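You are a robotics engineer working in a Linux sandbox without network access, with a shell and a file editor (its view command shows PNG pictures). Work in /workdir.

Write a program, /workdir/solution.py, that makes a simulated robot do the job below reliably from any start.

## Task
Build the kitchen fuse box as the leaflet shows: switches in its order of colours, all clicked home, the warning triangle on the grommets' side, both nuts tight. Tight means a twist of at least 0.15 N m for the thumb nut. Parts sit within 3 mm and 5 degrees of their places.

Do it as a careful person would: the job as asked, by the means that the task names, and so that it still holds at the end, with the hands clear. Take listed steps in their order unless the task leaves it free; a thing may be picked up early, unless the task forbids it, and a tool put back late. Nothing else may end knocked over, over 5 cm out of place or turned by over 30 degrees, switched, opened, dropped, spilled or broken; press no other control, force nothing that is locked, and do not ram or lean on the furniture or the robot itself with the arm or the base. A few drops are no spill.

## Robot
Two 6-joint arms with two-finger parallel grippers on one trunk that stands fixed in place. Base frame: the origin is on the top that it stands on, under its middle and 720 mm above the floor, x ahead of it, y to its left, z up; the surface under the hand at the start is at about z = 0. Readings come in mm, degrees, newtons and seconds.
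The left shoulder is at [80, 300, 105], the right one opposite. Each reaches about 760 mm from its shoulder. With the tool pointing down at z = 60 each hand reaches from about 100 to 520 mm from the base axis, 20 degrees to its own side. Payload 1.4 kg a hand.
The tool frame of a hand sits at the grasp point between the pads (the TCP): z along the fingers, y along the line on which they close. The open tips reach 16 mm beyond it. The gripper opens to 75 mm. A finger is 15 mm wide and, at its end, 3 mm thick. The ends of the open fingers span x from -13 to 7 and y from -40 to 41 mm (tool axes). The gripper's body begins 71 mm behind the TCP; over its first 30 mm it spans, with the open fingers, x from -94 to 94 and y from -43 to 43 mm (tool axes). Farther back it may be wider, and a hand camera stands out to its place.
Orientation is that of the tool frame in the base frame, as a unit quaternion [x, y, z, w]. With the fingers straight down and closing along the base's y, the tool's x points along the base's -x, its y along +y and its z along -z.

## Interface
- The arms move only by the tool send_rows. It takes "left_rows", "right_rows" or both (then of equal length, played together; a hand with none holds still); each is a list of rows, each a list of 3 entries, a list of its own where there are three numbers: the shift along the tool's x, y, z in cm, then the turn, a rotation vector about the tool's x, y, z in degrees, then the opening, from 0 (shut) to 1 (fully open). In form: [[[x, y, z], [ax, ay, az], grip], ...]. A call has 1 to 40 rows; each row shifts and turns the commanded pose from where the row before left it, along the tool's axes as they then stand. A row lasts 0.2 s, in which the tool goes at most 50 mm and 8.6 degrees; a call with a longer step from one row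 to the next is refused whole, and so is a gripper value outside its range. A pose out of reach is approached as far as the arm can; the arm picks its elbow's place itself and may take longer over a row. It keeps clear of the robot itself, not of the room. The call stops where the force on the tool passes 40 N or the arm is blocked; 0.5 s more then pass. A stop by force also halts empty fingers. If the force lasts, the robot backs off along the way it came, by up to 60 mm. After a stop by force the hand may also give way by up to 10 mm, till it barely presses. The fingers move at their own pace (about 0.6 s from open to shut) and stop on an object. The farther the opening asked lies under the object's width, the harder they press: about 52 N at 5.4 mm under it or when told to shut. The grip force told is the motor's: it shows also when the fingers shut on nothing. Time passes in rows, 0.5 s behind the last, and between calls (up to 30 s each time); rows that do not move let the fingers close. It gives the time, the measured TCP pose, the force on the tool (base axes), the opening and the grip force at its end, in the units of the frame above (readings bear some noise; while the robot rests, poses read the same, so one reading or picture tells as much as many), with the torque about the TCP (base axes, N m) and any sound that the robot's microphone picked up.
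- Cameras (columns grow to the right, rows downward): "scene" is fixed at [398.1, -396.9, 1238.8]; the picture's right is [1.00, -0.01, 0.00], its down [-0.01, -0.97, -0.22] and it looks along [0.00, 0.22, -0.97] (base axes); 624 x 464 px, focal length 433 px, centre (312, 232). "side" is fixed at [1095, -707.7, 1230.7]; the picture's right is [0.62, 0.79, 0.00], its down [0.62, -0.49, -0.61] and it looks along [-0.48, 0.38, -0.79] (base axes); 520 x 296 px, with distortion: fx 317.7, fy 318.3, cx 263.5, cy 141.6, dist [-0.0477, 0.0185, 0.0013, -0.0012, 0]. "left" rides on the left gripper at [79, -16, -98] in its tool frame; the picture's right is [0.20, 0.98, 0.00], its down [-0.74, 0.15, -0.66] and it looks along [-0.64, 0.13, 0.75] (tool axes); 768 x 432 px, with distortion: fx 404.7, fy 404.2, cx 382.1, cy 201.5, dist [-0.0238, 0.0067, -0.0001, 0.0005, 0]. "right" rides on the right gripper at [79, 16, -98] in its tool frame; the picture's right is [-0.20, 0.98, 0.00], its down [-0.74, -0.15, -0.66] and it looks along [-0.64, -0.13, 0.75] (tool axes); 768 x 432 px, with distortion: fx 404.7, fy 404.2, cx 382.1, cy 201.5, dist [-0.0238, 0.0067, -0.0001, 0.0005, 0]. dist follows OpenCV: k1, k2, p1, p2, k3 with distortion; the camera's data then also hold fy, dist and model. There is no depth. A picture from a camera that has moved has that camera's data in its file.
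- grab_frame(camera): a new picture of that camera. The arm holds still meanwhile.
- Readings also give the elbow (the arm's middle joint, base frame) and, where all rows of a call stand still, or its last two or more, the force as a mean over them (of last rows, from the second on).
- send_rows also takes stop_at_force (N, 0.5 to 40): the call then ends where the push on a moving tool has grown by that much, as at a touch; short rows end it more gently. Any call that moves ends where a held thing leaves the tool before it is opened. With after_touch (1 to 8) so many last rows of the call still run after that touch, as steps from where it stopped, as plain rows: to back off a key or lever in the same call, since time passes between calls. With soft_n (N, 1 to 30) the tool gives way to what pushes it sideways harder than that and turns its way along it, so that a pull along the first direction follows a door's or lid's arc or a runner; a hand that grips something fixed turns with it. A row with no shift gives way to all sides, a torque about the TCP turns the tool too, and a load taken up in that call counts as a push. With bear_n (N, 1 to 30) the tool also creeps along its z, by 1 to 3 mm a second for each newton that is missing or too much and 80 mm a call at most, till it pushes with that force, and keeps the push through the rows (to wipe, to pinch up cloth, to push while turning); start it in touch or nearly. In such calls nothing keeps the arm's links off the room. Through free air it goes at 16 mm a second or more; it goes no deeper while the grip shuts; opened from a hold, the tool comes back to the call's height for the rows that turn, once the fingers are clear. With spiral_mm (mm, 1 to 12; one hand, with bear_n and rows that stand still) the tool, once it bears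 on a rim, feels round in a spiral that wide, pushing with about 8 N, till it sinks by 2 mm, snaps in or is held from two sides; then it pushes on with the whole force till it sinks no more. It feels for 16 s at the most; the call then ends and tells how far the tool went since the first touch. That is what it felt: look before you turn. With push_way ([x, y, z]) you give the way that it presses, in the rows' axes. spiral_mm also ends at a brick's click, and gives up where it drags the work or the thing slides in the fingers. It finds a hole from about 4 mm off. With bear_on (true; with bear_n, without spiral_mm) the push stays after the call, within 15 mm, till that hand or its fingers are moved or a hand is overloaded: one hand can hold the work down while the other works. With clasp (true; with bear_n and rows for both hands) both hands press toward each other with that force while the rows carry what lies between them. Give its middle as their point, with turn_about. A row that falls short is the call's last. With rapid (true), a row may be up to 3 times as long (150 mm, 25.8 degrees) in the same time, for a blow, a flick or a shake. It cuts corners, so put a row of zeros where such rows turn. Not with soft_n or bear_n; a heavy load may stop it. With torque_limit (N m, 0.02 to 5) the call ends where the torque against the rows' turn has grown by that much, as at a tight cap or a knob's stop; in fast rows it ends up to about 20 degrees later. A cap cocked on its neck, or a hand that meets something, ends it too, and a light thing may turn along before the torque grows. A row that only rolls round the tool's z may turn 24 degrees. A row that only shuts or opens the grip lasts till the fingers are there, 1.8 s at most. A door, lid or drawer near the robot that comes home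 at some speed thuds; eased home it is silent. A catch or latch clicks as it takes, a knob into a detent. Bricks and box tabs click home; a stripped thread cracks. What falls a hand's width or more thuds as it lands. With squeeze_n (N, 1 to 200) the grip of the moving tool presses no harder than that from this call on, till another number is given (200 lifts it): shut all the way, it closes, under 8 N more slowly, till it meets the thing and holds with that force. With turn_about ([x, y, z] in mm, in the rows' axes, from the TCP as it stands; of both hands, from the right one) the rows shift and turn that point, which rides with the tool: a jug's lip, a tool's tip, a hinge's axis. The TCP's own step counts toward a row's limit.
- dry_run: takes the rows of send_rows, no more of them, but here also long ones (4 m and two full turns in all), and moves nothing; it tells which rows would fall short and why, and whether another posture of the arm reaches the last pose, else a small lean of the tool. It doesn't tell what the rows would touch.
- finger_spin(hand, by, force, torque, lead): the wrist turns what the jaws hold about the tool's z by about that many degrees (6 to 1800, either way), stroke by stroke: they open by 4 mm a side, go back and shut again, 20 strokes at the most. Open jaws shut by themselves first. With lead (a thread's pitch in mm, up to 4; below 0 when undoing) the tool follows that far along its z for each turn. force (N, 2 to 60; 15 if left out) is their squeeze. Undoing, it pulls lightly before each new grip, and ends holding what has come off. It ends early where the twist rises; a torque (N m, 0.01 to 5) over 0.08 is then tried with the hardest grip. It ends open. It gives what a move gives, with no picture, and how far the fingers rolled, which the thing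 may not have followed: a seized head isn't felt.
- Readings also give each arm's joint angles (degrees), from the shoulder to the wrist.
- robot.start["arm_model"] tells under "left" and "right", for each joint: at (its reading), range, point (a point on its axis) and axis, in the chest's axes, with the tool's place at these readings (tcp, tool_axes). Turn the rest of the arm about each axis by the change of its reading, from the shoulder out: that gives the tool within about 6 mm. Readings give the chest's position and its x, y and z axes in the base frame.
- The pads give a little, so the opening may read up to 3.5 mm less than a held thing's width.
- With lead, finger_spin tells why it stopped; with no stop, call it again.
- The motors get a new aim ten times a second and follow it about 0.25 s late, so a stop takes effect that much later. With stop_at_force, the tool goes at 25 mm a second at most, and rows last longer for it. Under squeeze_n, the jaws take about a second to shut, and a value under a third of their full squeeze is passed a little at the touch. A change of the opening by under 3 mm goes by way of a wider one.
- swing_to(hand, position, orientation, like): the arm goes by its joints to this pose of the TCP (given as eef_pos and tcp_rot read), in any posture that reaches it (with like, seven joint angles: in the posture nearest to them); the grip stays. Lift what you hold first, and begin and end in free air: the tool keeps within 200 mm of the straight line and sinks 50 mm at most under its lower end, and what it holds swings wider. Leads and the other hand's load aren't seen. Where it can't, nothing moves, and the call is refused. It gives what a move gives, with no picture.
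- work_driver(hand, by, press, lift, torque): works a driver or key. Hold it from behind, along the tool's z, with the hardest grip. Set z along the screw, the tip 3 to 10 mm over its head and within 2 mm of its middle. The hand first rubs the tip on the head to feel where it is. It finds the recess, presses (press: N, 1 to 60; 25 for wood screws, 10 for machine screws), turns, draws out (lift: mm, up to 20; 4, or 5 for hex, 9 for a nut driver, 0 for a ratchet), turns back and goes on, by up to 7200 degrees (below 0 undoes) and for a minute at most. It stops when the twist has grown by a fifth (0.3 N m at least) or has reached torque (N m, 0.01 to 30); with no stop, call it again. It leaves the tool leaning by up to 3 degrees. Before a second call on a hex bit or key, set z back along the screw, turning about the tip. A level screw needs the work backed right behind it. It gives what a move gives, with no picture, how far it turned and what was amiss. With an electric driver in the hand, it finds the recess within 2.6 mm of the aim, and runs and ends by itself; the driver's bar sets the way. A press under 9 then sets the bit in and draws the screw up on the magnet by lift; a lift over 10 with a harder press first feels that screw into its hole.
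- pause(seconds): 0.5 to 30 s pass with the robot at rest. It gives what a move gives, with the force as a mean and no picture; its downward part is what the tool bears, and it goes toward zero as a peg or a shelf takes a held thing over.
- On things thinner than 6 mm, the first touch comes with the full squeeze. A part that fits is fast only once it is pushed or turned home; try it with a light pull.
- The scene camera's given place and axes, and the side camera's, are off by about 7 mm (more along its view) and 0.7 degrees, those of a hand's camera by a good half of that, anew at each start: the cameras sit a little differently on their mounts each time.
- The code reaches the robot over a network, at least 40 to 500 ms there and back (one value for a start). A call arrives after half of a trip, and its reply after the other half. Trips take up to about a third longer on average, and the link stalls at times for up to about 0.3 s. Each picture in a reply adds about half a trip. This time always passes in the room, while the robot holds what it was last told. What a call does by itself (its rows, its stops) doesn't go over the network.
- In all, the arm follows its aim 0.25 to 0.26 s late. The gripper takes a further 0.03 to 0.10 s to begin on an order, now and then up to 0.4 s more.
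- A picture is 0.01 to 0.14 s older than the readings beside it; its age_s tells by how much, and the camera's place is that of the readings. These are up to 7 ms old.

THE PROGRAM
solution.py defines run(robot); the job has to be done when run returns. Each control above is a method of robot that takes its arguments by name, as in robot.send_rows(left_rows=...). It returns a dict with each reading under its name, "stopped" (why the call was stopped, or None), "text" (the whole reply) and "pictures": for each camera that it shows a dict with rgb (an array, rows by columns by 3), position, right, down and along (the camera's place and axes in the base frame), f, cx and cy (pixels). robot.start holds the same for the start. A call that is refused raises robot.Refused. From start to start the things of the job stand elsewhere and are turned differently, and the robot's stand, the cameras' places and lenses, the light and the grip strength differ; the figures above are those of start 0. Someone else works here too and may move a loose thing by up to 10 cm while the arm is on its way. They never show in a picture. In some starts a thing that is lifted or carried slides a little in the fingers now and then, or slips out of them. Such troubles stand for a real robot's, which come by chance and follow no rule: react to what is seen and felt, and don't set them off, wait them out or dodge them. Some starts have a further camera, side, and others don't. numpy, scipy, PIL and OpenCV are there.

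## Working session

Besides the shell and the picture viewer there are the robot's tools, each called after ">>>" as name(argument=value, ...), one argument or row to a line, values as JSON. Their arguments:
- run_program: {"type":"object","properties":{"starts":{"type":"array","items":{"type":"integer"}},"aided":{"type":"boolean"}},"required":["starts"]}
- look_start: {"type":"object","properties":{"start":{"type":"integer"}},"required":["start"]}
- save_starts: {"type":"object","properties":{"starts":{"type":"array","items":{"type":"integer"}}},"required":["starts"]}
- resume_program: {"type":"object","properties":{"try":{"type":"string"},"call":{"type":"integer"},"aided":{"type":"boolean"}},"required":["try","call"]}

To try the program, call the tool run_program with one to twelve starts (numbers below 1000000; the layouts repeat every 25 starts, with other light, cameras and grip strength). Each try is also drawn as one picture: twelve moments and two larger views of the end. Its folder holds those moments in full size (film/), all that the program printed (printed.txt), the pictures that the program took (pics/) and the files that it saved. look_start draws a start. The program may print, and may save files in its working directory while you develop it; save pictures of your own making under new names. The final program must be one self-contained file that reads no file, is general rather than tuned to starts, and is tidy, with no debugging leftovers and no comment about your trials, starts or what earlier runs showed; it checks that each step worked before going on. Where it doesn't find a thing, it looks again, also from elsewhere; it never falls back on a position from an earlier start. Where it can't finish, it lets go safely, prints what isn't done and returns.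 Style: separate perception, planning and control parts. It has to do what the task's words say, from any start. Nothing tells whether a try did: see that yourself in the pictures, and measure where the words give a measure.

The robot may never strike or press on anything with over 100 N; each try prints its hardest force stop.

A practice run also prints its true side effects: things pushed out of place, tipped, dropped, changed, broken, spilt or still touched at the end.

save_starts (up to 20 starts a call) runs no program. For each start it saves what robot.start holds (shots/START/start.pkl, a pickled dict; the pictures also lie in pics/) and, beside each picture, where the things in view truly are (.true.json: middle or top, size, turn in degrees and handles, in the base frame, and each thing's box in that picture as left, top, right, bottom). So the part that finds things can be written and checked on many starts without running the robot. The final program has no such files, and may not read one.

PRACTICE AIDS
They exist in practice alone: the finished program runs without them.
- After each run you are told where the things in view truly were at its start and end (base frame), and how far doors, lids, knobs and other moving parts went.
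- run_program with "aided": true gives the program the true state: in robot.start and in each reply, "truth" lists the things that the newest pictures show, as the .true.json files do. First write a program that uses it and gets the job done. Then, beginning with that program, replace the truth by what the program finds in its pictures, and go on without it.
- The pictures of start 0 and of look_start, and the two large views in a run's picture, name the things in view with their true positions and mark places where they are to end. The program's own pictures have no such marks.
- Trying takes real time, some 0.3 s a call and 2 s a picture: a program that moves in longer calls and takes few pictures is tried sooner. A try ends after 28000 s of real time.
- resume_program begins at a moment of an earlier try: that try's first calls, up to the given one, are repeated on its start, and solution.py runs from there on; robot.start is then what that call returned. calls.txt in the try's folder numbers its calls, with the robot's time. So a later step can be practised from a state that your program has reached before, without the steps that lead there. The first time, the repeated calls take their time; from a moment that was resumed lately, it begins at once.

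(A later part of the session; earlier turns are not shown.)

```bash
cd /workdir; cat src/25_kit.py src/30_views.py
```

```text
# ======================================================================================================
# The kit: kinds of parts, how they can be held, and their seats in the leaflet's order
# ======================================================================================================

PITCHES = (0, 11, -11, 22, -22, 33, -33, 45, -45, 55, -55, 66, -66, 78, -78, 90, -90,
           102, -102, 114, -114, 125, -125, 135, -135, 147, -147, 158, -158, 169, -169, 180)


class Grasp:
    """A pose of the tool in a part's frame, with the part's width there and a cost: the lower, the surer.

    A weak grasp lies too far from the part's middle to lift it, but will do to drag it.
    """

    def __init__(self, pose, width, cost=0.0, weak=False):
        self.pose, self.width, self.cost, self.weak = pose, width, cost, weak
        self.back = shift(z=-20)

    @property
    def slant(self):
        """Degrees between the fingers and the part's own way down."""
        return float(np.degrees(np.arccos(np.clip(-self.pose[2, 2], -1, 1))))

    def opening(self, spare):
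        return min(self.width + spare, FULL_OPENING)


def pinches(axis, width, spots, cost=0.0, pitches=PITCHES, weak=False):
    """Grasps that close along an axis with the pads on the spots, from both sides and pitched about that axis."""
    facing = {'x': turn('z', 90), 'y': np.eye(4), 'z': turn('x', 90)}[axis]
    return [Grasp(shift(*spot) @ facing @ turn('z', yaw) @ turn('y', -pitch) @ DOWN @ shift(*-PAD), width, cost, weak)
            for spot in spots for yaw in (0, 180) for pitch in pitches]


class Kind:
    """A kind of part. It may lie on the table turned by any of the tumbles, and looks the same turned by the twins."""

    def __init__(self, name, shape, key, grasps, tumbles=(), twins=(0,), count=1, stands=True):
        self.name, self.shape, self.key, self.count = name, shape, key, count
        self.twins = [turn('z', angle) for angle in twins]
        self.rests = [self._resting(rotation) for rotation in [np.eye(4)] + [turn(*tumble) for tumble in tumbles]]
        self.steady = self.rests if stands else self.rests[1:]
        self.lies = [rest @ twin for rest in self.rests for twin in self.twins[:2]]
        self._grasps = grasps

    def _resting(self, rotation):
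        middle, corners = apply(rotation, self.shape.middle), apply(rotation, self.shape.corners)
        return shift(-middle[0], -middle[1], -corners[:, 2].min()) @ rotation

    def _room(self, pose, opening):
        hull = hand_hull(opening)
        return (self.shape.distance(apply(pose, hull[:, :3])) - hull[:, 3]).min()

    def grasps(self):
        """The grasps, raised a little where they graze the part or the table, that leave enough of both pads on the part."""
        pad = np.array([(x, 0, z) for z in np.arange(15, -6, -1) for x in np.arange(6, np.interp(z, *FINGER.T[:2]), -1)])
        kept = []
        for grasp in self._grasps:
            downward = [rest for rest in self.lies if (rest @ grasp.pose)[2, 2] < -0.38]
            if not downward:
                continue
            pose, hull = grasp.pose, hand_hull(grasp.opening(5))
            for rest in downward:
                height = (apply(rest @ pose, hull[:, :3])[:, 2] - hull[:, 3]).min()
                if -3.5 < height < 1.5:
                    pose = shift(*rest[2, :3] * (1.5 - height)) @ pose
            raised = (shift(z=rise) @ pose for rise in np.arange(0, 5, 0.7))
            pose = next((higher for higher in raised if self._room(higher, grasp.opening(5)) > 1.4), None)
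            if pose is None:
                continue
            area = min((self.shape.distance(apply(pose, pad + [0, y, 0])) < 0).sum() for y in both(grasp.width / 2 - 1))
            if area > (3 if grasp.cost > 1 else 25):
                kept.append(Grasp(pose, grasp.width, grasp.cost + 60 / max(area, 25), grasp.weak))
                kept[-1].back = next(shift(z=-z) for z in range(20, 120, 6) if self._room(pose @ shift(z=-z), grasp.width / 2) > 7 or z > 110)
        return kept


class Seat:
    """Where a part of a kind belongs in the box, and the offsets from there by which it comes in, farthest first.

    The part goes home in one of three ways: 'click', 'slide' or 'screw'. The spot is where it may be pressed on.
    A part that stops higher above its seat than the catch has missed its way.
    """

    def __init__(self, kind, pose, entry, way, spot, catch=3.2):
        self.kind, self.pose, self.way, self.spot, self.catch = kind, pose, way, np.array(spot, float), catch
        self.entry = [shift(*offset) for offset in entry]
        self.part, self.home = None, False

    def miss(self, pose):
        """The twist, in the box's axes, by which a part at a pose in the box is off this seat."""
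        twists = [to_twist(shift(*-self.pose[:3, 3]) @ pose @ inverse(twin)) for twin in self.kind.twins]
        return min(twists, key=lambda twist: np.linalg.norm(twist[3:])) * [1, 1, 1, 1, 1, self.way != 'screw']


def module_grasps(poles, top):
    sideways = pinches('x', 18 * poles - 0.6, [(0, 10, 62), (0, 0, 40)] if top > 60 else [(0, 0, 38)], 0.5, PITCHES[:13])
    return sideways + pinches('z', SHOULDER, [(0, y, SHOULDER / 2) for y in both(34)], 0.8)


def switch_kind(name, colour, poles):
    nose = pinches('y', 45, [(x, 0, z) for x in (0, -2.5, 2.5) for z in (68, 63)], 0, PITCHES[:21])
    return Kind(name, switch_shape(colour, poles), colour, nose + module_grasps(poles, NOSE_TOP), [('y', 90), ('y', -90)])


def surge_base_kind():
    clips = pinches('y', 45.4, [(x, 0, 54) for x in (0, -2.5, 2.5)], 0, PITCHES[:21])
    return Kind('surge protector base', surge_base_shape(), WHITE, clips + module_grasps(1, 57), [('y', 90), ('y', -90)])


def bar_kind(name, colour):
    grasps = pinches('y', 14, [(0, 0, 12)]) + pinches('y', 14, [(x, 0, 12) for x in both(20)], 0.7, PITCHES[:9])
    grasps += pinches('x', 60, [(0, 0, 10)], 0.5) + pinches('z', 22.2, [(0, 0, 11.1)], 0.8)
    return Kind(name, bar_shape(colour), colour, grasps, [('x', 90), ('x', 180)], (0, 180))


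def grommet_kind():
    grasps = pinches('y', 12.9, [(0, 0, 13)]) + pinches('x', 31.8, [(0, 0, 13)], 0.5) + pinches('z', 20.3, [(0, 0, 10.15)], 0.8)
    return Kind('cable grommet', grommet_shape(), BLACK, grasps, [('x', 90), ('y', 90)], (0, 180), 2)


def comb_kind():
    grasps = pinches('x', 19.6, [(0, 0, 20.5), (0, 0, 22.5)], 0, PITCHES[:23] + (51, -51, 58, -58))
    grasps += pinches('y', 9.6, [(0, 0, 20.5)], 0, PITCHES[:9]) + pinches('z', 13.5, [(x, 0, 6.75) for x in (-45, -27, 27, 45)], 1.5)
    return Kind('busbar comb', comb_shape(), SLATE, grasps, [('x', 90)], (0, 180), stands=False)


def cartridge_kind():
    grasps = pinches('y', 38, [(x, 0, z) for x in (0, -2, 2) for z in (21, 19)], 0, PITCHES[:7])
    grasps += pinches('y', 38, [(0, 0, 15)]) + pinches('x', 17, [(0, 0, 15)], 0.5) + pinches('z', 24, [(0, 0, 12)], 0.8)
    return Kind('surge cartridge', cartridge_shape(), TEAL, grasps, [('y', 90), ('x', 90), ('x', 180)], (0, 180))


def cover_kind():
    grasps = [grasp for x in (0, -25, 25, -50, 50) for grasp in pinches('y', 54.4, [(x, 0, 60)], (x / 30) ** 2, PITCHES[:11])]
    grasps += pinches('x', 3.4, [(x, 0, 60) for x in both(91.9)], 0, PITCHES[:11], True)
    grasps += pinches('y', 54.4, [(x, 0, 60) for x in both(84)], 0, PITCHES[:11], True)
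    return Kind('fuse box cover', cover_shape(), YELLOW, grasps)


def nut_kind():
    grasps = [Grasp(turn('z', angle) @ grasp.pose, grasp.width)
              for angle in range(0, 180, 20) for grasp in pinches('y', 24, [(0, 0, 11)], 0, PITCHES[:11])]
    return Kind('thumb nut', nut_shape(), BLACK, grasps, [], range(0, 360, 20), 2)


def window_kind():
    grasps = pinches('y', 10.2, [(0, 0, 13)], 0, PITCHES[:11]) + pinches('x', 38.4, [(0, 0, 13)], 0.5, PITCHES[:11])
    grasps += pinches('y', 54.2, [(x, 0, 6) for x in both(70)], 0, PITCHES[:11], True)
    return Kind('clear window', window_shape(), GREY, grasps, [], (0, 180))


def leaflet_seats():
    """The seats of all parts, in the order of the leaflet's steps."""
    bars = bar_kind('blue neutral bar', DEEP_BLUE), bar_kind('green earth bar', DEEP_GREEN)
    seats = [Seat(kind, shift(*pocket, FLOOR + 1), [(0, 0, 22), (0, 0, 10)], 'click', (0, 0, 22.2)) for kind, pocket in zip(bars, POCKETS)]
    grommet, nut = grommet_kind(), nut_kind()
    seats += [Seat(grommet, shift(*notch, FLOOR + 1), [(0, 0, 34), (0, 0, 25)], 'slide', (0, 0, 20.3)) for notch in NOTCHES]
    row = [switch_kind('red main switch', RED, 2), surge_base_kind(), switch_kind('black leakage switch', BLACK, 2)]
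    row += [switch_kind(name + ' breaker', colour, 1) for name, colour in
            (('purple', PURPLE), ('blue', BLUE), ('yellow', YELLOW), ('orange', ORANGE), ('green', GREEN))]
    for kind, x in zip(row, (-72, -45, -18, 9, 27, 45, 63, 81)):
        entry = [(10, 0, 39), (0, 0, 32)] if x > 70 else [(10, 0, 31 if x > 60 else 21), (0, 0, 9)]
        seats.append(Seat(kind, shift(x, 0, RAIL), entry, 'click', (0, 0, SHOULDER) if kind is row[1] else (0, 10, NOSE_TOP)))
    seats.append(Seat(comb_kind(), shift(36, SOCKET_Y, RAIL + SHOULDER - 8.8), [(0, -6, 24), (0, 0, 13)], 'slide', (0, 0, 25.6)))
    seats.append(Seat(cartridge_kind(), shift(-45, 0, RAIL + SHOULDER), [(0, 0, 38), (0, 0, 28)], 'click', (0, 0, 24), 7.5))
    seats.append(Seat(cover_kind(), shift(z=WALL_TOP), [(0, 0, 72), (0, 0, 22)], 'slide', (0, -42, COVER_TOP)))
    seats += [Seat(nut, shift(*stud, WALL_TOP + COVER_TOP), [(0, 0, 22), (0, 0, 16)], 'screw', (0, 0, NUT_HEIGHT), 9) for stud in STUDS]
    seats.append(Seat(window_kind(), shift(z=WALL_TOP + COLLAR_TOP - 4.5), [(0, 0, 18), (0, 0, 9)], 'click', (0, 0, 17.5)))
    return seats

# ======================================================================================================
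# Perception: pictures and the evidence in them
# ======================================================================================================


def tone(rgb):
    """Log brightness and two opponent colour values."""
    rgb = np.asarray(rgb, np.float32)
    level = rgb.mean(-1) + 8
    red, green, blue = rgb[..., 0], rgb[..., 1], rgb[..., 2]
    return np.stack([np.log(level), (red - green) / level, ((red + green) / 2 - blue) / level], -1)


def colour_misfit(seen, expected):
    """Squared, normalised distance between tones, with room for shade."""
    strength = np.linalg.norm(expected[..., 1:], axis=-1)
    along = expected[..., 1:] / (strength[..., None] + 1e-6)
    change = seen[..., 1:] - expected[..., 1:]
    radial = (change * along).sum(-1)
    across = (change ** 2).sum(-1) - radial ** 2
    light = seen[..., 0] - expected[..., 0]
    return ((radial / (0.08 + 0.22 * strength)) ** 2 + across / (0.07 + 0.08 * strength) ** 2
            + (light / np.where(light < 0, 0.5, 0.35)) ** 2)


class View:
    """One picture with its lens, its camera's pose and its colours balanced."""

    def __init__(self, picture, gains=None):
        self.pose = frame([picture[k] for k in ('right', 'down', 'along')], picture['position'])
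        self.focal = np.array([picture['f'], picture.get('fy', picture['f'])], float)
        self.centre = np.array([picture['cx'], picture['cy']], float)
        self.dist = np.array(picture.get('dist', [0] * 5), float)
        raw = np.asarray(picture['rgb'], np.float32)
        self.size = np.array(raw.shape[1::-1])
        self.gains = wood_gains(raw, gains)
        self.camera = None
        self.rgb = raw * self.gains.astype(np.float32)

    def pixels(self, points):
        """Pixel places of points given in the camera's frame."""
        depth = np.maximum(points[..., 2], 1.0)
        x, y = points[..., 0] / depth, points[..., 1] / depth
        k1, k2, p1, p2 = self.dist[:4]
        r2 = np.minimum(x * x + y * y, 3.0)
        radial = 1 + r2 * (k1 + k2 * r2)
        bent = [x * radial + 2 * p1 * x * y + p2 * (r2 + 2 * x * x), y * radial + p1 * (r2 + 2 * y * y) + 2 * p2 * x * y]
        return np.stack(bent, -1) * self.focal + self.centre

    def project(self, points):
        return self.pixels(apply(inverse(self.pose), points))

    def rays(self, pixels):
        matrix = np.array([[self.focal[0], 0, self.centre[0]], [0, self.focal[1], self.centre[1]], [0, 0, 1]])
        flat = cv2.undistortPoints(np.array(pixels, float).reshape(-1, 1, 2), matrix, self.dist).reshape(-1, 2)
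        return unit(np.c_[flat, np.ones(len(flat))]) @ self.pose[:3, :3].T

    def on_level(self, pixels, height):
        """Where the rays through the pixels meet a level plane."""
        rays = self.rays(pixels)
        return self.pose[:3, 3] + rays * (height - self.pose[2, 3]) / np.minimum(rays[:, 2:], -0.02)

    def inside(self, pixels, margin=2):
        return ((pixels >= margin) & (pixels <= self.size - 1 - margin)).all(-1)

    def sample(self, pixels):
        """Colours at an array of rows by columns of pixel places."""
        return cv2.remap(self.rgb, pixels.astype(np.float32), None, cv2.INTER_LINEAR, borderMode=cv2.BORDER_REPLICATE)


def wood_gains(rgb, before):
    """Factors for the colour channels that give the table its usual colour; those from before where little of it shows."""
    colours = cv2.blur(rgb, (5, 5))[::4, ::4].reshape(-1, 3)
    tones = tone(colours)
    wooden = (tones[:, 1] > 0.1) & (tones[:, 1] < 0.45) & (tones[:, 2] > 0.17) & (tones[:, 2] < 0.65) & (tones[:, 0] > 3.8)
    if wooden.sum() < (50 if before is None else 700):
        return np.ones(3) if before is None else before
    return np.array(WOOD) / np.median(colours[wooden], 0)


def cast(things, origin, rays):
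    """Distance, colour, face normal and index of the thing that each ray meets; the table is index -1."""
    depth = np.where(rays[:, 2] < -1e-3, -(origin[2] + 8) / np.minimum(rays[:, 2], -1e-3), 1e5)
    colour = np.tile(np.array(WOOD, float), (len(rays), 1))
    normal = np.tile([0.0, 0.0, 1.0], (len(rays), 1))
    owner = np.full(len(rays), -1)
    for index, thing in enumerate(things):
        offset = thing.middle - origin
        which = np.flatnonzero(offset @ offset - np.maximum(rays @ offset, 0) ** 2 < thing.shape.radius ** 2)
        if not len(which):
            continue
        reach, face = thing.shape.cast(apply(inverse(thing.pose), origin), rays[which] @ thing.pose[:3, :3])
        hit = reach < depth[which]
        which, face = which[hit], face[hit]
        depth[which], colour[which], owner[which] = reach[hit], thing.shape.colours[face], index
        normal[which] = thing.shape.normals[face] @ thing.pose[:3, :3].T
    return depth, colour, normal, owner


def shaded(colour, normal):
    return colour * ([0.78, 0.75, 0.72] + np.abs(normal[:, 2:]) * [0.22, 0.25, 0.28])


class Outline:
    """The visible edge points of a thing, and how well the picture fits each at offsets across the edge."""

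    def __init__(self, view, thing, others, reach, limit=450):
        origin = view.pose[:3, 3]
        points, directions, first, second, smooth = thing.shape.edges
        toward = apply(inverse(thing.pose), origin) - points
        facing = np.array([(first * toward).sum(1) > 0, (second * toward).sum(1) > 0])
        keep = np.where(smooth, facing[0] != facing[1], facing.any(0))
        placed = apply(thing.pose, points)
        directions = directions @ thing.pose[:3, :3].T
        rays = unit(placed - origin)
        sideways = np.cross(rays, directions)
        keep &= view.inside(view.project(placed), 4) & (rays @ view.pose[:3, 2] > 0.3)
        keep &= np.linalg.norm(sideways, axis=1) > 0.25
        index = np.flatnonzero(keep)
        if len(index) > 2 * limit:
            index = index[np.linspace(0, len(index) - 1, 2 * limit).astype(int)]
        rays, sideways = rays[index], unit(sideways[index]) / view.focal[0]
        distance = np.linalg.norm(placed[index] - origin, axis=1)
        fan = np.concatenate([unit(rays + k * sideways) for k in (0, -1.3, 1.3, -3.5, 3.5)])
        depth, colour, normal, owner = (a.reshape(5, len(index), *a.shape[1:]) for a in cast([thing] + others, origin, fan))
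        jump = np.abs(depth[1] - depth[2]) > 5 * distance / view.focal[0] + 4
        contrast = np.abs(colour[1] - colour[2]).max(1) > 15
        crease = (normal[1] * normal[2]).sum(1) < 0.8
        covered = ((owner > 0) & (depth < distance - 8)).any(0)
        keep = (depth[0] > distance - 0.4) & ~covered & (jump | contrast | crease) & (owner[1:3] == 0).any(0)
        self.index = index[keep]
        self.points = points[self.index]
        self.weight = np.where(contrast, 1.0, 0.4)[keep]
        self.sides = [tone(shaded(colour[k][keep], normal[k][keep])) for k in (1, 2)]
        self.pixels = view.project(placed[self.index])
        tangent = unit(view.project(placed[self.index] + 0.1 * directions[self.index]) - self.pixels)
        self.normals = np.c_[-tangent[:, 1], tangent[:, 0]]
        beside = view.project(origin + 100 * (rays + sideways)[keep]) - self.pixels
        self.normals *= np.sign((self.normals * beside).sum(1))[:, None]
        self.reach = int(reach)
        if len(self.index):
            self._measure(view, tangent)

    def __len__(self):
        return len(self.index)

    def _measure(self, view, tangent):
        offsets = np.arange(-self.reach - 3, self.reach + 4)
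        line = self.pixels[:, None] + offsets[None, :, None] * self.normals[:, None]
        profile = sum(view.sample(line + k * tangent[:, None]) for k in (-1.5, 0, 1.5)) / 3
        slope = np.linalg.norm(profile[:, 3:-1] - profile[:, 1:-3], axis=2)
        left, here, right = slope[:, :-2], slope[:, 1:-1], slope[:, 2:]
        before, after = tone(profile[:, 1:-5]), tone(profile[:, 5:-1])
        strength = here / (profile[:, 3:-3].mean(2) + 60)
        fit = strength ** 2 / (strength ** 2 + 0.1 ** 2)
        for seen, expected in zip((before, after), self.sides):
            fit *= 0.25 + 0.75 * np.exp(-colour_misfit(seen, expected[:, None]) / 6)
        step = (after - before) - (self.sides[1] - self.sides[0])[:, None]
        size = np.abs(self.sides[1] - self.sides[0])[:, None]
        fit *= 0.1 + 0.9 * np.exp(-((step / ([0.3, 0.1, 0.15] + 0.45 * size)) ** 2).sum(2) / 2)
        peak = (here >= left) & (here > right) & view.inside(line[:, 3:-3])
        self.fit = np.where(peak, fit, 0)
        self.offsets = offsets[3:-3] + np.clip(0.5 * (right - left) / np.maximum(2 * here - left - right, 1e-6), -0.5, 0.5)

    def misses(self, view, pose):
        """How far the edge points lie along their normals from where they were, given a pose in the camera's frame."""
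        return ((view.pixels(apply(pose, self.points)) - self.pixels) * self.normals).sum(1)

    def slopes(self, view, pose):
        """Change of those offsets with a twist of the thing in its own frame."""
        seen = apply(pose, self.points)
        pull = self.normals * view.focal / seen[:, 2:]
        pull = np.c_[pull, -(pull * seen[:, :2]).sum(1) / seen[:, 2]] @ pose[:3, :3]
        return np.c_[pull, np.cross(self.points, pull)]

    def match(self, misses, spread):
        """For each point the way to the edge that fits best, and the trust in it."""
        way = self.offsets - misses[:, None]
        chance = self.fit * np.exp(-0.5 * (way / spread) ** 2)
        best = chance.argmax(1)
        rows = np.arange(len(best))
        top = chance[rows, best]
        return way[rows, best], self.weight * top / (chance.sum(1) + 0.15)

    def support(self, misses, spread=1.2):
        """Share of the outline that the picture bears out."""
        chance = (self.fit * np.exp(-0.5 * ((self.offsets - misses[:, None]) / spread) ** 2)).max(1)
        return float(self.weight @ np.minimum(chance / 0.4, 1) / self.weight.sum())


def likeness(tones, colour):
    """How much tones look like a colour, from 0 to 1."""
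    return np.exp(-colour_misfit(tones, tone(np.array(colour) * [0.9, 0.88, 0.87])) / 4)


def template_search(view, shape, rests, centre, radius, screens, count=4):
    """Poses on the table near a centre at which the shape's colours fit the picture best, as (score, pose).

    The rests are the poses about the origin to try; the screens are things that may hide the shape.
    """
    origin = view.pose[:3, 3]
    placed = [apply(rest, shape.corners) for rest in rests]
    level = float(np.mean([p[:, 2].min() + p[:, 2].max() for p in placed]) / 2)
    pitch = max(shape.radius / 22, np.linalg.norm(np.r_[centre, level] - origin) / view.focal[0])
    corners = np.vstack(placed) + np.r_[centre, 0] - origin
    shadow = origin[:2] + corners[:, :2] * (level - origin[2]) / np.minimum(corners[:, 2:], -20) - centre
    half = int(min(np.abs(shadow).max(), 3 * shape.radius) / pitch) + 4
    span = int(radius / pitch) + 1

    def grid(cells):
        steps = np.arange(-cells, cells + 1) * pitch
        return np.stack(np.meshgrid(steps + centre[0], steps + centre[1], [level]), -1)[:, :, 0]

    ground = grid(half + span)
    pixels = view.project(ground)
    tones = tone(view.sample(pixels))
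    rays = unit(ground - origin).reshape(-1, 3)
    depth, _, _, owner = cast(screens, origin, rays)
    hidden = (owner >= 0) & (depth < np.linalg.norm(ground - origin, axis=2).ravel())
    shown = view.inside(pixels) & ~hidden.reshape(ground.shape[:2]) & ((ground - origin) @ view.pose[:3, 2] > 20)
    colours, labels = np.unique(shape.colours, axis=0, return_inverse=True)
    wood = likeness(tones, WOOD)
    likes = [likeness(tones, colour) for colour in colours]
    maps = [np.where(shown, like / (like + wood + 0.03), 0.3).astype(np.float32) for like in likes]
    rays = unit(grid(half) - origin).reshape(-1, 3)
    results = []
    for rest in rests:
        pose = shift(*centre) @ rest
        depth, face = shape.cast(apply(inverse(pose), origin), rays @ pose[:3, :3])
        label = np.where(np.isfinite(depth), labels[face], -1).reshape(2 * half + 1, -1)
        areas = np.bincount(label[label >= 0], minlength=len(colours))
        body = (label >= 0).astype(np.uint8)
        ring = (cv2.dilate(body, np.ones((7, 7))) - body).astype(np.float32)
        shares = np.sqrt(areas) / np.sqrt(areas).sum()
        score = 0
        for index in np.flatnonzero(areas):
            mask = ((label == index) * shares[index] / areas[index]).astype(np.float32)
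            if index == areas.argmax():
                mask -= 0.4 * ring / ring.sum()
            score = score + cv2.matchTemplate(maps[index], mask, cv2.TM_CCORR)
        row, column = np.unravel_index(score.argmax(), score.shape)
        results.append((float(score.max()), shift((column - span) * pitch, (row - span) * pitch) @ pose))
    best = []
    for score, pose in sorted(results, key=lambda result: -result[0]):
        if all(gap(pose, other)[0] > shape.radius / 4 or gap(pose, other)[1] > 16 for _, other in best):
            best.append((score, pose))
    return best[:count]
```

```bash
cd /workdir; cat src/35_fitting.py src/40_world.py
```

```text
# ======================================================================================================
# Perception: fitting shapes to pictures
# ======================================================================================================


class Fit:
    """A thing's pose as a picture shows it: the twist from the expected pose, and how sure that is."""

    def __init__(self, twist, information, support, cover, size):
        self.twist, self.information, self.support, self.cover, self.size = twist, information, support, cover, size

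    @property
    def good(self):
        return self.size >= 20 and self.support > 0.27 and self.cover > 0.5 and self.support + self.cover > 0.93

    def __repr__(self):
        return f'edges {self.support:.2f} of {self.size}, colours {self.cover:.2f}'


NO_FIT = Fit(np.zeros(6), np.zeros((6, 6)), 0.0, 0.0, 0)


def colour_cover(view, thing, others):
    """Share of the thing's visible faces that show its colours, small faces counting for more."""
    pixels = view.project(apply(thing.pose, thing.shape.corners))
    low, high = np.maximum(pixels.min(0), 2), np.minimum(pixels.max(0), view.size - 3)
    if (high <= low).any():
        return 0.0
    step = max(1.0, np.sqrt(np.prod(high - low) / 1500))
    grid = np.stack(np.meshgrid(np.arange(low[0], high[0], step), np.arange(low[1], high[1], step)), -1)
    _, colour, normal, owner = cast([thing] + others, view.pose[:3, 3], view.rays(grid))
    own = owner == 0
    if own.sum() < 10:
        return 0.0
    seen = tone(view.sample(grid)).reshape(-1, 3)[own]
    misfit = colour_misfit(seen, tone(shaded(colour[own], normal[own])))
    agrees = np.exp(-(misfit / 10) ** 2) * np.where(colour_misfit(seen, tone(WOOD)) + 1 < misfit, 0.2, 1)
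    labels = np.unique(colour[own], axis=0, return_inverse=True)[1]
    weights = np.bincount(labels)[labels] ** -0.5
    return float(weights @ agrees / weights.sum())


def descend(view, outline, relative, twist, stiffness, spreads):
    """Gauss-Newton steps toward the edges in the picture, held back by a prior on the twist."""
    worth = 40 / (40 + len(outline)) / 0.5 ** 2
    for spread in spreads:
        pose = relative @ from_twist(twist)
        way, trust = outline.match(outline.misses(view, pose), spread)
        slopes = outline.slopes(view, pose)
        weighted = slopes * (trust * worth / spread ** 2)[:, None]
        information = weighted.T @ slopes
        twist = twist + np.linalg.solve(information + stiffness, weighted.T @ way - stiffness @ twist)
    return twist, information


def align(view, thing, others, prior, within=14.0):
    """Fits a thing to a picture. The prior is the covariance of its twist; within bounds the search, in pixels."""
    relative = inverse(view.pose) @ thing.pose
    stiffness = np.linalg.inv(prior)
    outline = Outline(view, thing, others, 4, 120)
    if len(outline) < 10:
        return NO_FIT
    slopes = outline.slopes(view, relative)
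    search = np.linalg.inv(stiffness + slopes.T @ slopes / len(outline) / within ** 2)
    blur = float(np.sqrt(np.mean(((slopes @ search) * slopes).sum(1))))
    twist = np.zeros(6)
    if blur > 0.8:
        outline = Outline(view, thing, others, min(3 * blur + 4, 36), 150)
        slopes = outline.slopes(view, relative)
        coarse = float(np.clip(blur / 3, 1.2, 3))
        kernel = np.exp(-0.5 * ((outline.offsets[:, None] - np.arange(-outline.reach, outline.reach + 1)[:, None]) / coarse) ** 2)
        table = np.minimum((outline.fit[:, None] * kernel).max(2), 0.5) * outline.weight[:, None]
        table[:, [0, -1]] = 0
        draws = np.random.default_rng(0).normal(size=(3000, 6)) * np.linspace(0, 1.5, 3000)[:, None]
        twists = draws @ np.linalg.cholesky(search).T
        misses = twists @ slopes.T
        cells = np.clip(np.rint(misses).astype(int) + outline.reach, 0, 2 * outline.reach)
        scores = table[np.arange(len(outline)), cells].sum(1) / outline.weight.sum() - 0.001 * (draws ** 2).sum(1)
        results = []
        for _ in range(5):
            best = scores.argmax()
            scores[np.sqrt(((misses - misses[best]) ** 2).mean(1)) < coarse] = -1
            twist = descend(view, outline, relative, twists[best], stiffness, coarse * np.array([1.3, 1, 1, 0.7]))[0]
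            twist = descend(view, outline, relative, twist, stiffness, (1.2, 1))[0]
            support = outline.support(outline.misses(view, relative @ from_twist(twist)))
            results.append((support - 0.004 * twist @ stiffness @ twist, twist))
        twist = max(results, key=lambda result: result[0])[1]
    outline = Outline(view, Thing(thing.shape, thing.pose @ from_twist(twist)), others, 5)
    if len(outline) < 10:
        return NO_FIT
    twist, information = descend(view, outline, relative, twist, stiffness, (1.6, 1.2, 1, 1))
    support = outline.support(outline.misses(view, relative @ from_twist(twist)))
    cover = colour_cover(view, Thing(thing.shape, thing.pose @ from_twist(twist)), others)
    return Fit(twist, information, support, cover, len(outline))


def spreads(across, up, tilt, yaw):
    """Standard deviations of a twist, from mm and degrees."""
    return np.r_[across, across, up, np.radians([tilt, tilt, yaw])]


def covariance(spread, axes=np.eye(4)):
    """Covariance of a twist in a thing's frame, from standard deviations about a pose that is given in that frame."""
    return adjoint(axes) @ np.diag(np.square(spread)) @ adjoint(axes).T


class Belief:
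    """Joint uncertainty of all estimates: a Kalman filter over blocks of six numbers.

    Each block has an owner with a method correct(change) that holds the estimate itself.
    """

    def __init__(self):
        self.covariance = np.zeros((0, 0))
        self.slots = {}

    def reset(self, owner, spread):
        """Makes the owner's error independent of all others."""
        if owner not in self.slots:
            self.slots[owner] = slice(len(self.covariance), len(self.covariance) + 6)
            self.covariance = np.pad(self.covariance, (0, 6))
        self.fade(owner, np.zeros(6))
        self.loosen(owner, spread)

    def remove(self, owner):
        self.covariance = np.delete(np.delete(self.covariance, self.slots[owner], 0), self.slots.pop(owner), 1)
        self.slots = {other: slice(6 * index, 6 * index + 6) for index, other in enumerate(self.slots)}

    def fade(self, owner, factors):
        slot = self.slots[owner]
        self.covariance[slot] *= factors[:, None]
        self.covariance[:, slot] *= factors

    def loosen(self, owner, spread):
        """Adds a covariance matrix, or independent standard deviations."""
        slot = self.slots[owner]
        self.covariance[slot, slot] += spread if np.ndim(spread) == 2 else np.diag(np.square(spread))

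    def matrix(self, terms):
        result = np.zeros((6, len(self.covariance)))
        for owner, factor in terms:
            result[:, self.slots[owner]] += factor
        return result

    def spread(self, terms):
        """Covariance of a sum of (owner, matrix) terms."""
        matrix = self.matrix(terms)
        return matrix @ self.covariance @ matrix.T

    def rewrite(self, owner, terms):
        """Makes the owner's error the given sum of errors, as when a part changes hands."""
        change = np.eye(len(self.covariance))
        change[self.slots[owner]] = self.matrix(terms)
        self.covariance = change @ self.covariance @ change.T

    def update(self, terms, prior, fit):
        """Takes in a fit of the twist that the terms describe."""
        link = self.covariance @ self.matrix(terms).T
        change = link @ np.linalg.solve(prior, fit.twist)
        self.covariance -= link @ fit.information @ np.linalg.solve(np.eye(6) + prior @ fit.information, link.T)
        self.covariance = (self.covariance + self.covariance.T) / 2
        for owner, slot in self.slots.items():
            owner.correct(change[slot])


class Numbers:
    """Six estimated numbers."""

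    def __init__(self, belief, spread, value=0.0):
        self.value = np.zeros(6) + value
        belief.reset(self, np.array(spread, float))

    def correct(self, change):
        self.value += change


class Link:
    """An estimated pose, relative to the room, to a hand or to another link."""

    def __init__(self, belief, local, spread, parent=None):
        self.local, self.parent = local, parent
        belief.reset(self, spread)

    def correct(self, change):
        self.local = self.local @ from_twist(change)

    @property
    def pose(self):
        return self.local if self.parent is None else self.parent.pose @ self.local

    def terms(self):
        """The error of the pose, as a twist in its own frame, in terms of the estimates' errors."""
        inherited = [] if self.parent is None else carried(self.parent.terms(), self.local)
        return inherited + [(self, np.eye(6))]


def carried(terms, relative, sign=1):
    """The same twist, in a frame that lies at a relative pose."""
    return [(owner, sign * adjoint(inverse(relative)) @ factor) for owner, factor in terms]


class Hand:
    """Where a tool truly is, given its arm's joint readings and what the pictures have taught."""

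    SLACK = np.array([0.08, 0.08, 0.1, 0.15, 0.15, 0.15])

    def __init__(self, belief, start, side):
        self.belief, self.side = belief, side
        self.model = Kinematics(start, side)
        self.joints = self.model.home.copy()
        self.opening = start[side + '_grip_width']
        self.offset = Numbers(belief, [1.5, 1.5, 2, 2.5, 2.5, 3])
        self.sag = Numbers(belief, [0.001, 0.03, 0.04, 0.08, 0.15, 0.001], [0, 0.045, 0.04, 0.26, 0.25, 0])
        self.play = Numbers(belief, [0.001, 0.1, 0.001, 0.08, 0.08, 0.001], [0, 0.1, 0, 0.17, 0.17, 0])
        self.slack = Numbers(belief, self.SLACK)
        # The readings are about right at the start, whatever the joints' offsets: the arm's frame is shifted to suit.
        self.base = Link(belief, np.eye(4), covariance(np.r_[4, 4, 5, np.radians([0.25, 1.0, 0.01])], shift(*self.model.base)))
        cancelling = np.vstack([-self.model.tool[:3, :3] @ self.model.jacobian(self.joints)[:3], np.zeros((3, 6))])
        belief.rewrite(self.base, [(self.base, np.eye(6)), (self.offset, cancelling)])
        self.lens = View(start['pictures'][side])
        self.camera = Link(belief, inverse(self.model.tool) @ self.lens.pose, spreads(2.5, 3, 0.4, 0.4), self)

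    def error(self, joints):
        """True angles less readings; for an array of postures, with the sag of the present one."""
        weight = self.model.weight(joints if np.ndim(joints) == 1 else self.joints)
        return self.offset.value + self.slack.value + self.sag.value * weight + self.play.value * np.tanh(weight / 0.1)

    def pose_at(self, joints):
        return self.base.pose @ self.model.forward(joints + self.error(joints))

    @property
    def pose(self):
        return self.pose_at(self.joints)

    @property
    def shape(self):
        return hand_shape(round(self.opening, 1))

    def terms(self):
        jacobian, weight = self.model.jacobian(self.joints + self.error(self.joints)), self.model.weight(self.joints)
        own = [(self.offset, jacobian), (self.slack, jacobian), (self.sag, jacobian * weight), (self.play, jacobian * np.tanh(weight / 0.1))]
        return own + carried(self.base.terms(), inverse(self.base.pose) @ self.pose)

    def readings_for(self, pose):
        """The joint readings at which the tool truly has a pose, or each of an array of poses."""
        joints = self.model.solve(inverse(self.base.pose) @ pose)
        return joints - self.error(joints - self.offset.value)

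    def moved_to(self, joints):
        """Takes in new readings; the farther a joint has turned, the less its slack is known."""
        kept = np.exp(-np.abs(joints - self.joints) / 12)
        self.slack.value *= kept
        self.belief.fade(self.slack, kept)
        self.belief.loosen(self.slack, self.SLACK * np.sqrt(1 - kept ** 2))
        self.joints = joints

# ======================================================================================================
# Perception: what is where
# ======================================================================================================


def on_table(pose, across, yaw):
    """Covariance for a thing that rests on the table at about a pose."""
    return covariance(spreads(across, 0.2, 0.2, yaw), inverse(pose) @ shift(*pose[:3, 3]))


class Piece(Link):
    """A thing whose pose is estimated; a part of the kit has a kind."""

    def __init__(self, belief, shape, pose, spread, kind=None):
        super().__init__(belief, pose, spread)
        self.shape, self.kind = shape, kind

    @property
    def middle(self):
        return apply(self.pose, self.shape.middle)


class World:
    """The estimates of the hands, the box, the parts and what else stands on the table."""

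    NOISE = np.diag(spreads(0.1, 0.1, 0.05, 0.05) ** 2)
    SLIP = np.r_[1, 0.15, 1, np.radians([0.5, 2.5, 0.5])]

    def __init__(self, robot):
        self.robot, self.belief = robot, Belief()
        self.hands = [Hand(self.belief, robot.start, side) for side in ('left', 'right')]
        self.box, self.parts, self.gains = None, [], {}
        plate = Shape([block(both(36), both(100), (0, 20), BLACK), cylinder((0, 0), 26, (20, 120), BLACK)])
        self.fixtures = [rod(np.zeros(3), np.array([0, 0, 900.0]), 16), rod(np.zeros(3), np.array([0, 0, 45.0]), 45)]
        self.fixtures += [Thing(plate, shift(*hand.model.base)) for hand in self.hands]

    def things(self, *left_out):
        pieces = [piece for piece in [self.box] + self.parts if piece is not None and piece not in left_out]
        return [Thing(piece.shape, piece.pose) for piece in pieces] + self.fixtures

    def screens(self, *left_out):
        """All that may hide a thing from a camera."""
        return [Thing(hand.shape, hand.pose) for hand in self.hands] + self.things(*left_out)

    def space(self, *left_out):
        return Space(self.things(*left_out))

    def view(self, picture, name, camera):
        view = View(picture, self.gains.get(name))
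        view.camera, view.pose, self.gains[name] = camera, camera.pose, view.gains
        return view

    def look(self, hand, picture=None):
        """A new view from a hand's camera; the fingers in it tell how the camera sits."""
        view = self.view(picture or self.robot.grab_frame(camera=hand.side)['pictures'][hand.side], hand.side, hand.camera)
        terms = carried([(hand.camera, np.eye(6))], inverse(hand.camera.local), -1)
        prior = self.belief.spread(terms) + 4 * self.NOISE
        held = [Thing(part.shape, part.pose) for part in self.parts if part.parent is hand]
        fit = align(view, Thing(hand.shape, hand.pose), held, prior)
        if fit.good:
            self.belief.update(terms, prior, fit)
        view.pose = hand.camera.pose
        return view

    def refine(self, view, piece, within=14.0):
        """Fits a piece to a view, and takes the fit in if it is good."""
        terms = piece.terms() + carried(view.camera.terms(), inverse(view.pose) @ piece.pose, -1)
        prior = self.belief.spread(terms) + self.NOISE
        fit = align(view, Thing(piece.shape, piece.pose), self.screens(piece), prior, within)
        if fit.good:
            self.belief.update(terms, prior, fit)
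            view.pose = view.camera.pose
        return fit

    def add(self, kind, pose, across=8, yaw=8):
        self.parts.append(Piece(self.belief, kind.shape, pose, on_table(pose, across, yaw), kind))
        return self.parts[-1]

    def forget(self, part):
        self.parts.remove(part)
        self.belief.remove(part)

    def loose(self, kind=None):
        """The parts that lie on the table, of one kind or of all."""
        return [part for part in self.parts if part.parent is None and kind in (None, part.kind)]

    def attach(self, part, hand, grasp):
        """The fingers have shut on a part, which centres it and turns it square between them."""
        miss = to_twist(inverse(part.pose @ grasp.pose) @ hand.pose) * [1, 0, 1, 0, 1, 0]
        part.parent, part.local = hand, inverse(grasp.pose @ from_twist(miss))
        self.belief.reset(part, covariance(self.SLIP + [0, 0.2, 0, 0.005, 0, 0.005], inverse(part.local) @ shift(*PAD)))

    def allow_slip(self, part, factor=1.0):
        self.belief.loosen(part, covariance(self.SLIP * factor, inverse(part.local) @ shift(*PAD)))

    def put_down(self, part):
        """A held part now rests on the table, in the way that is nearest to its pose."""
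        pose, rest = part.pose, max(part.kind.lies, key=lambda rest: rest[2, :3] @ part.pose[2, :3])
        part.parent, part.local = None, planar(*part.middle[:2], yaw_of(pose @ inverse(rest))) @ rest
        self.belief.reset(part, on_table(part.local, 3, 4))

    def put_in(self, part):
        """A held part now sits in the box."""
        part.parent, part.local = self.box, inverse(self.box.pose) @ part.pose
        self.belief.reset(part, spreads(1.2, 1.2, 1, 1))
```

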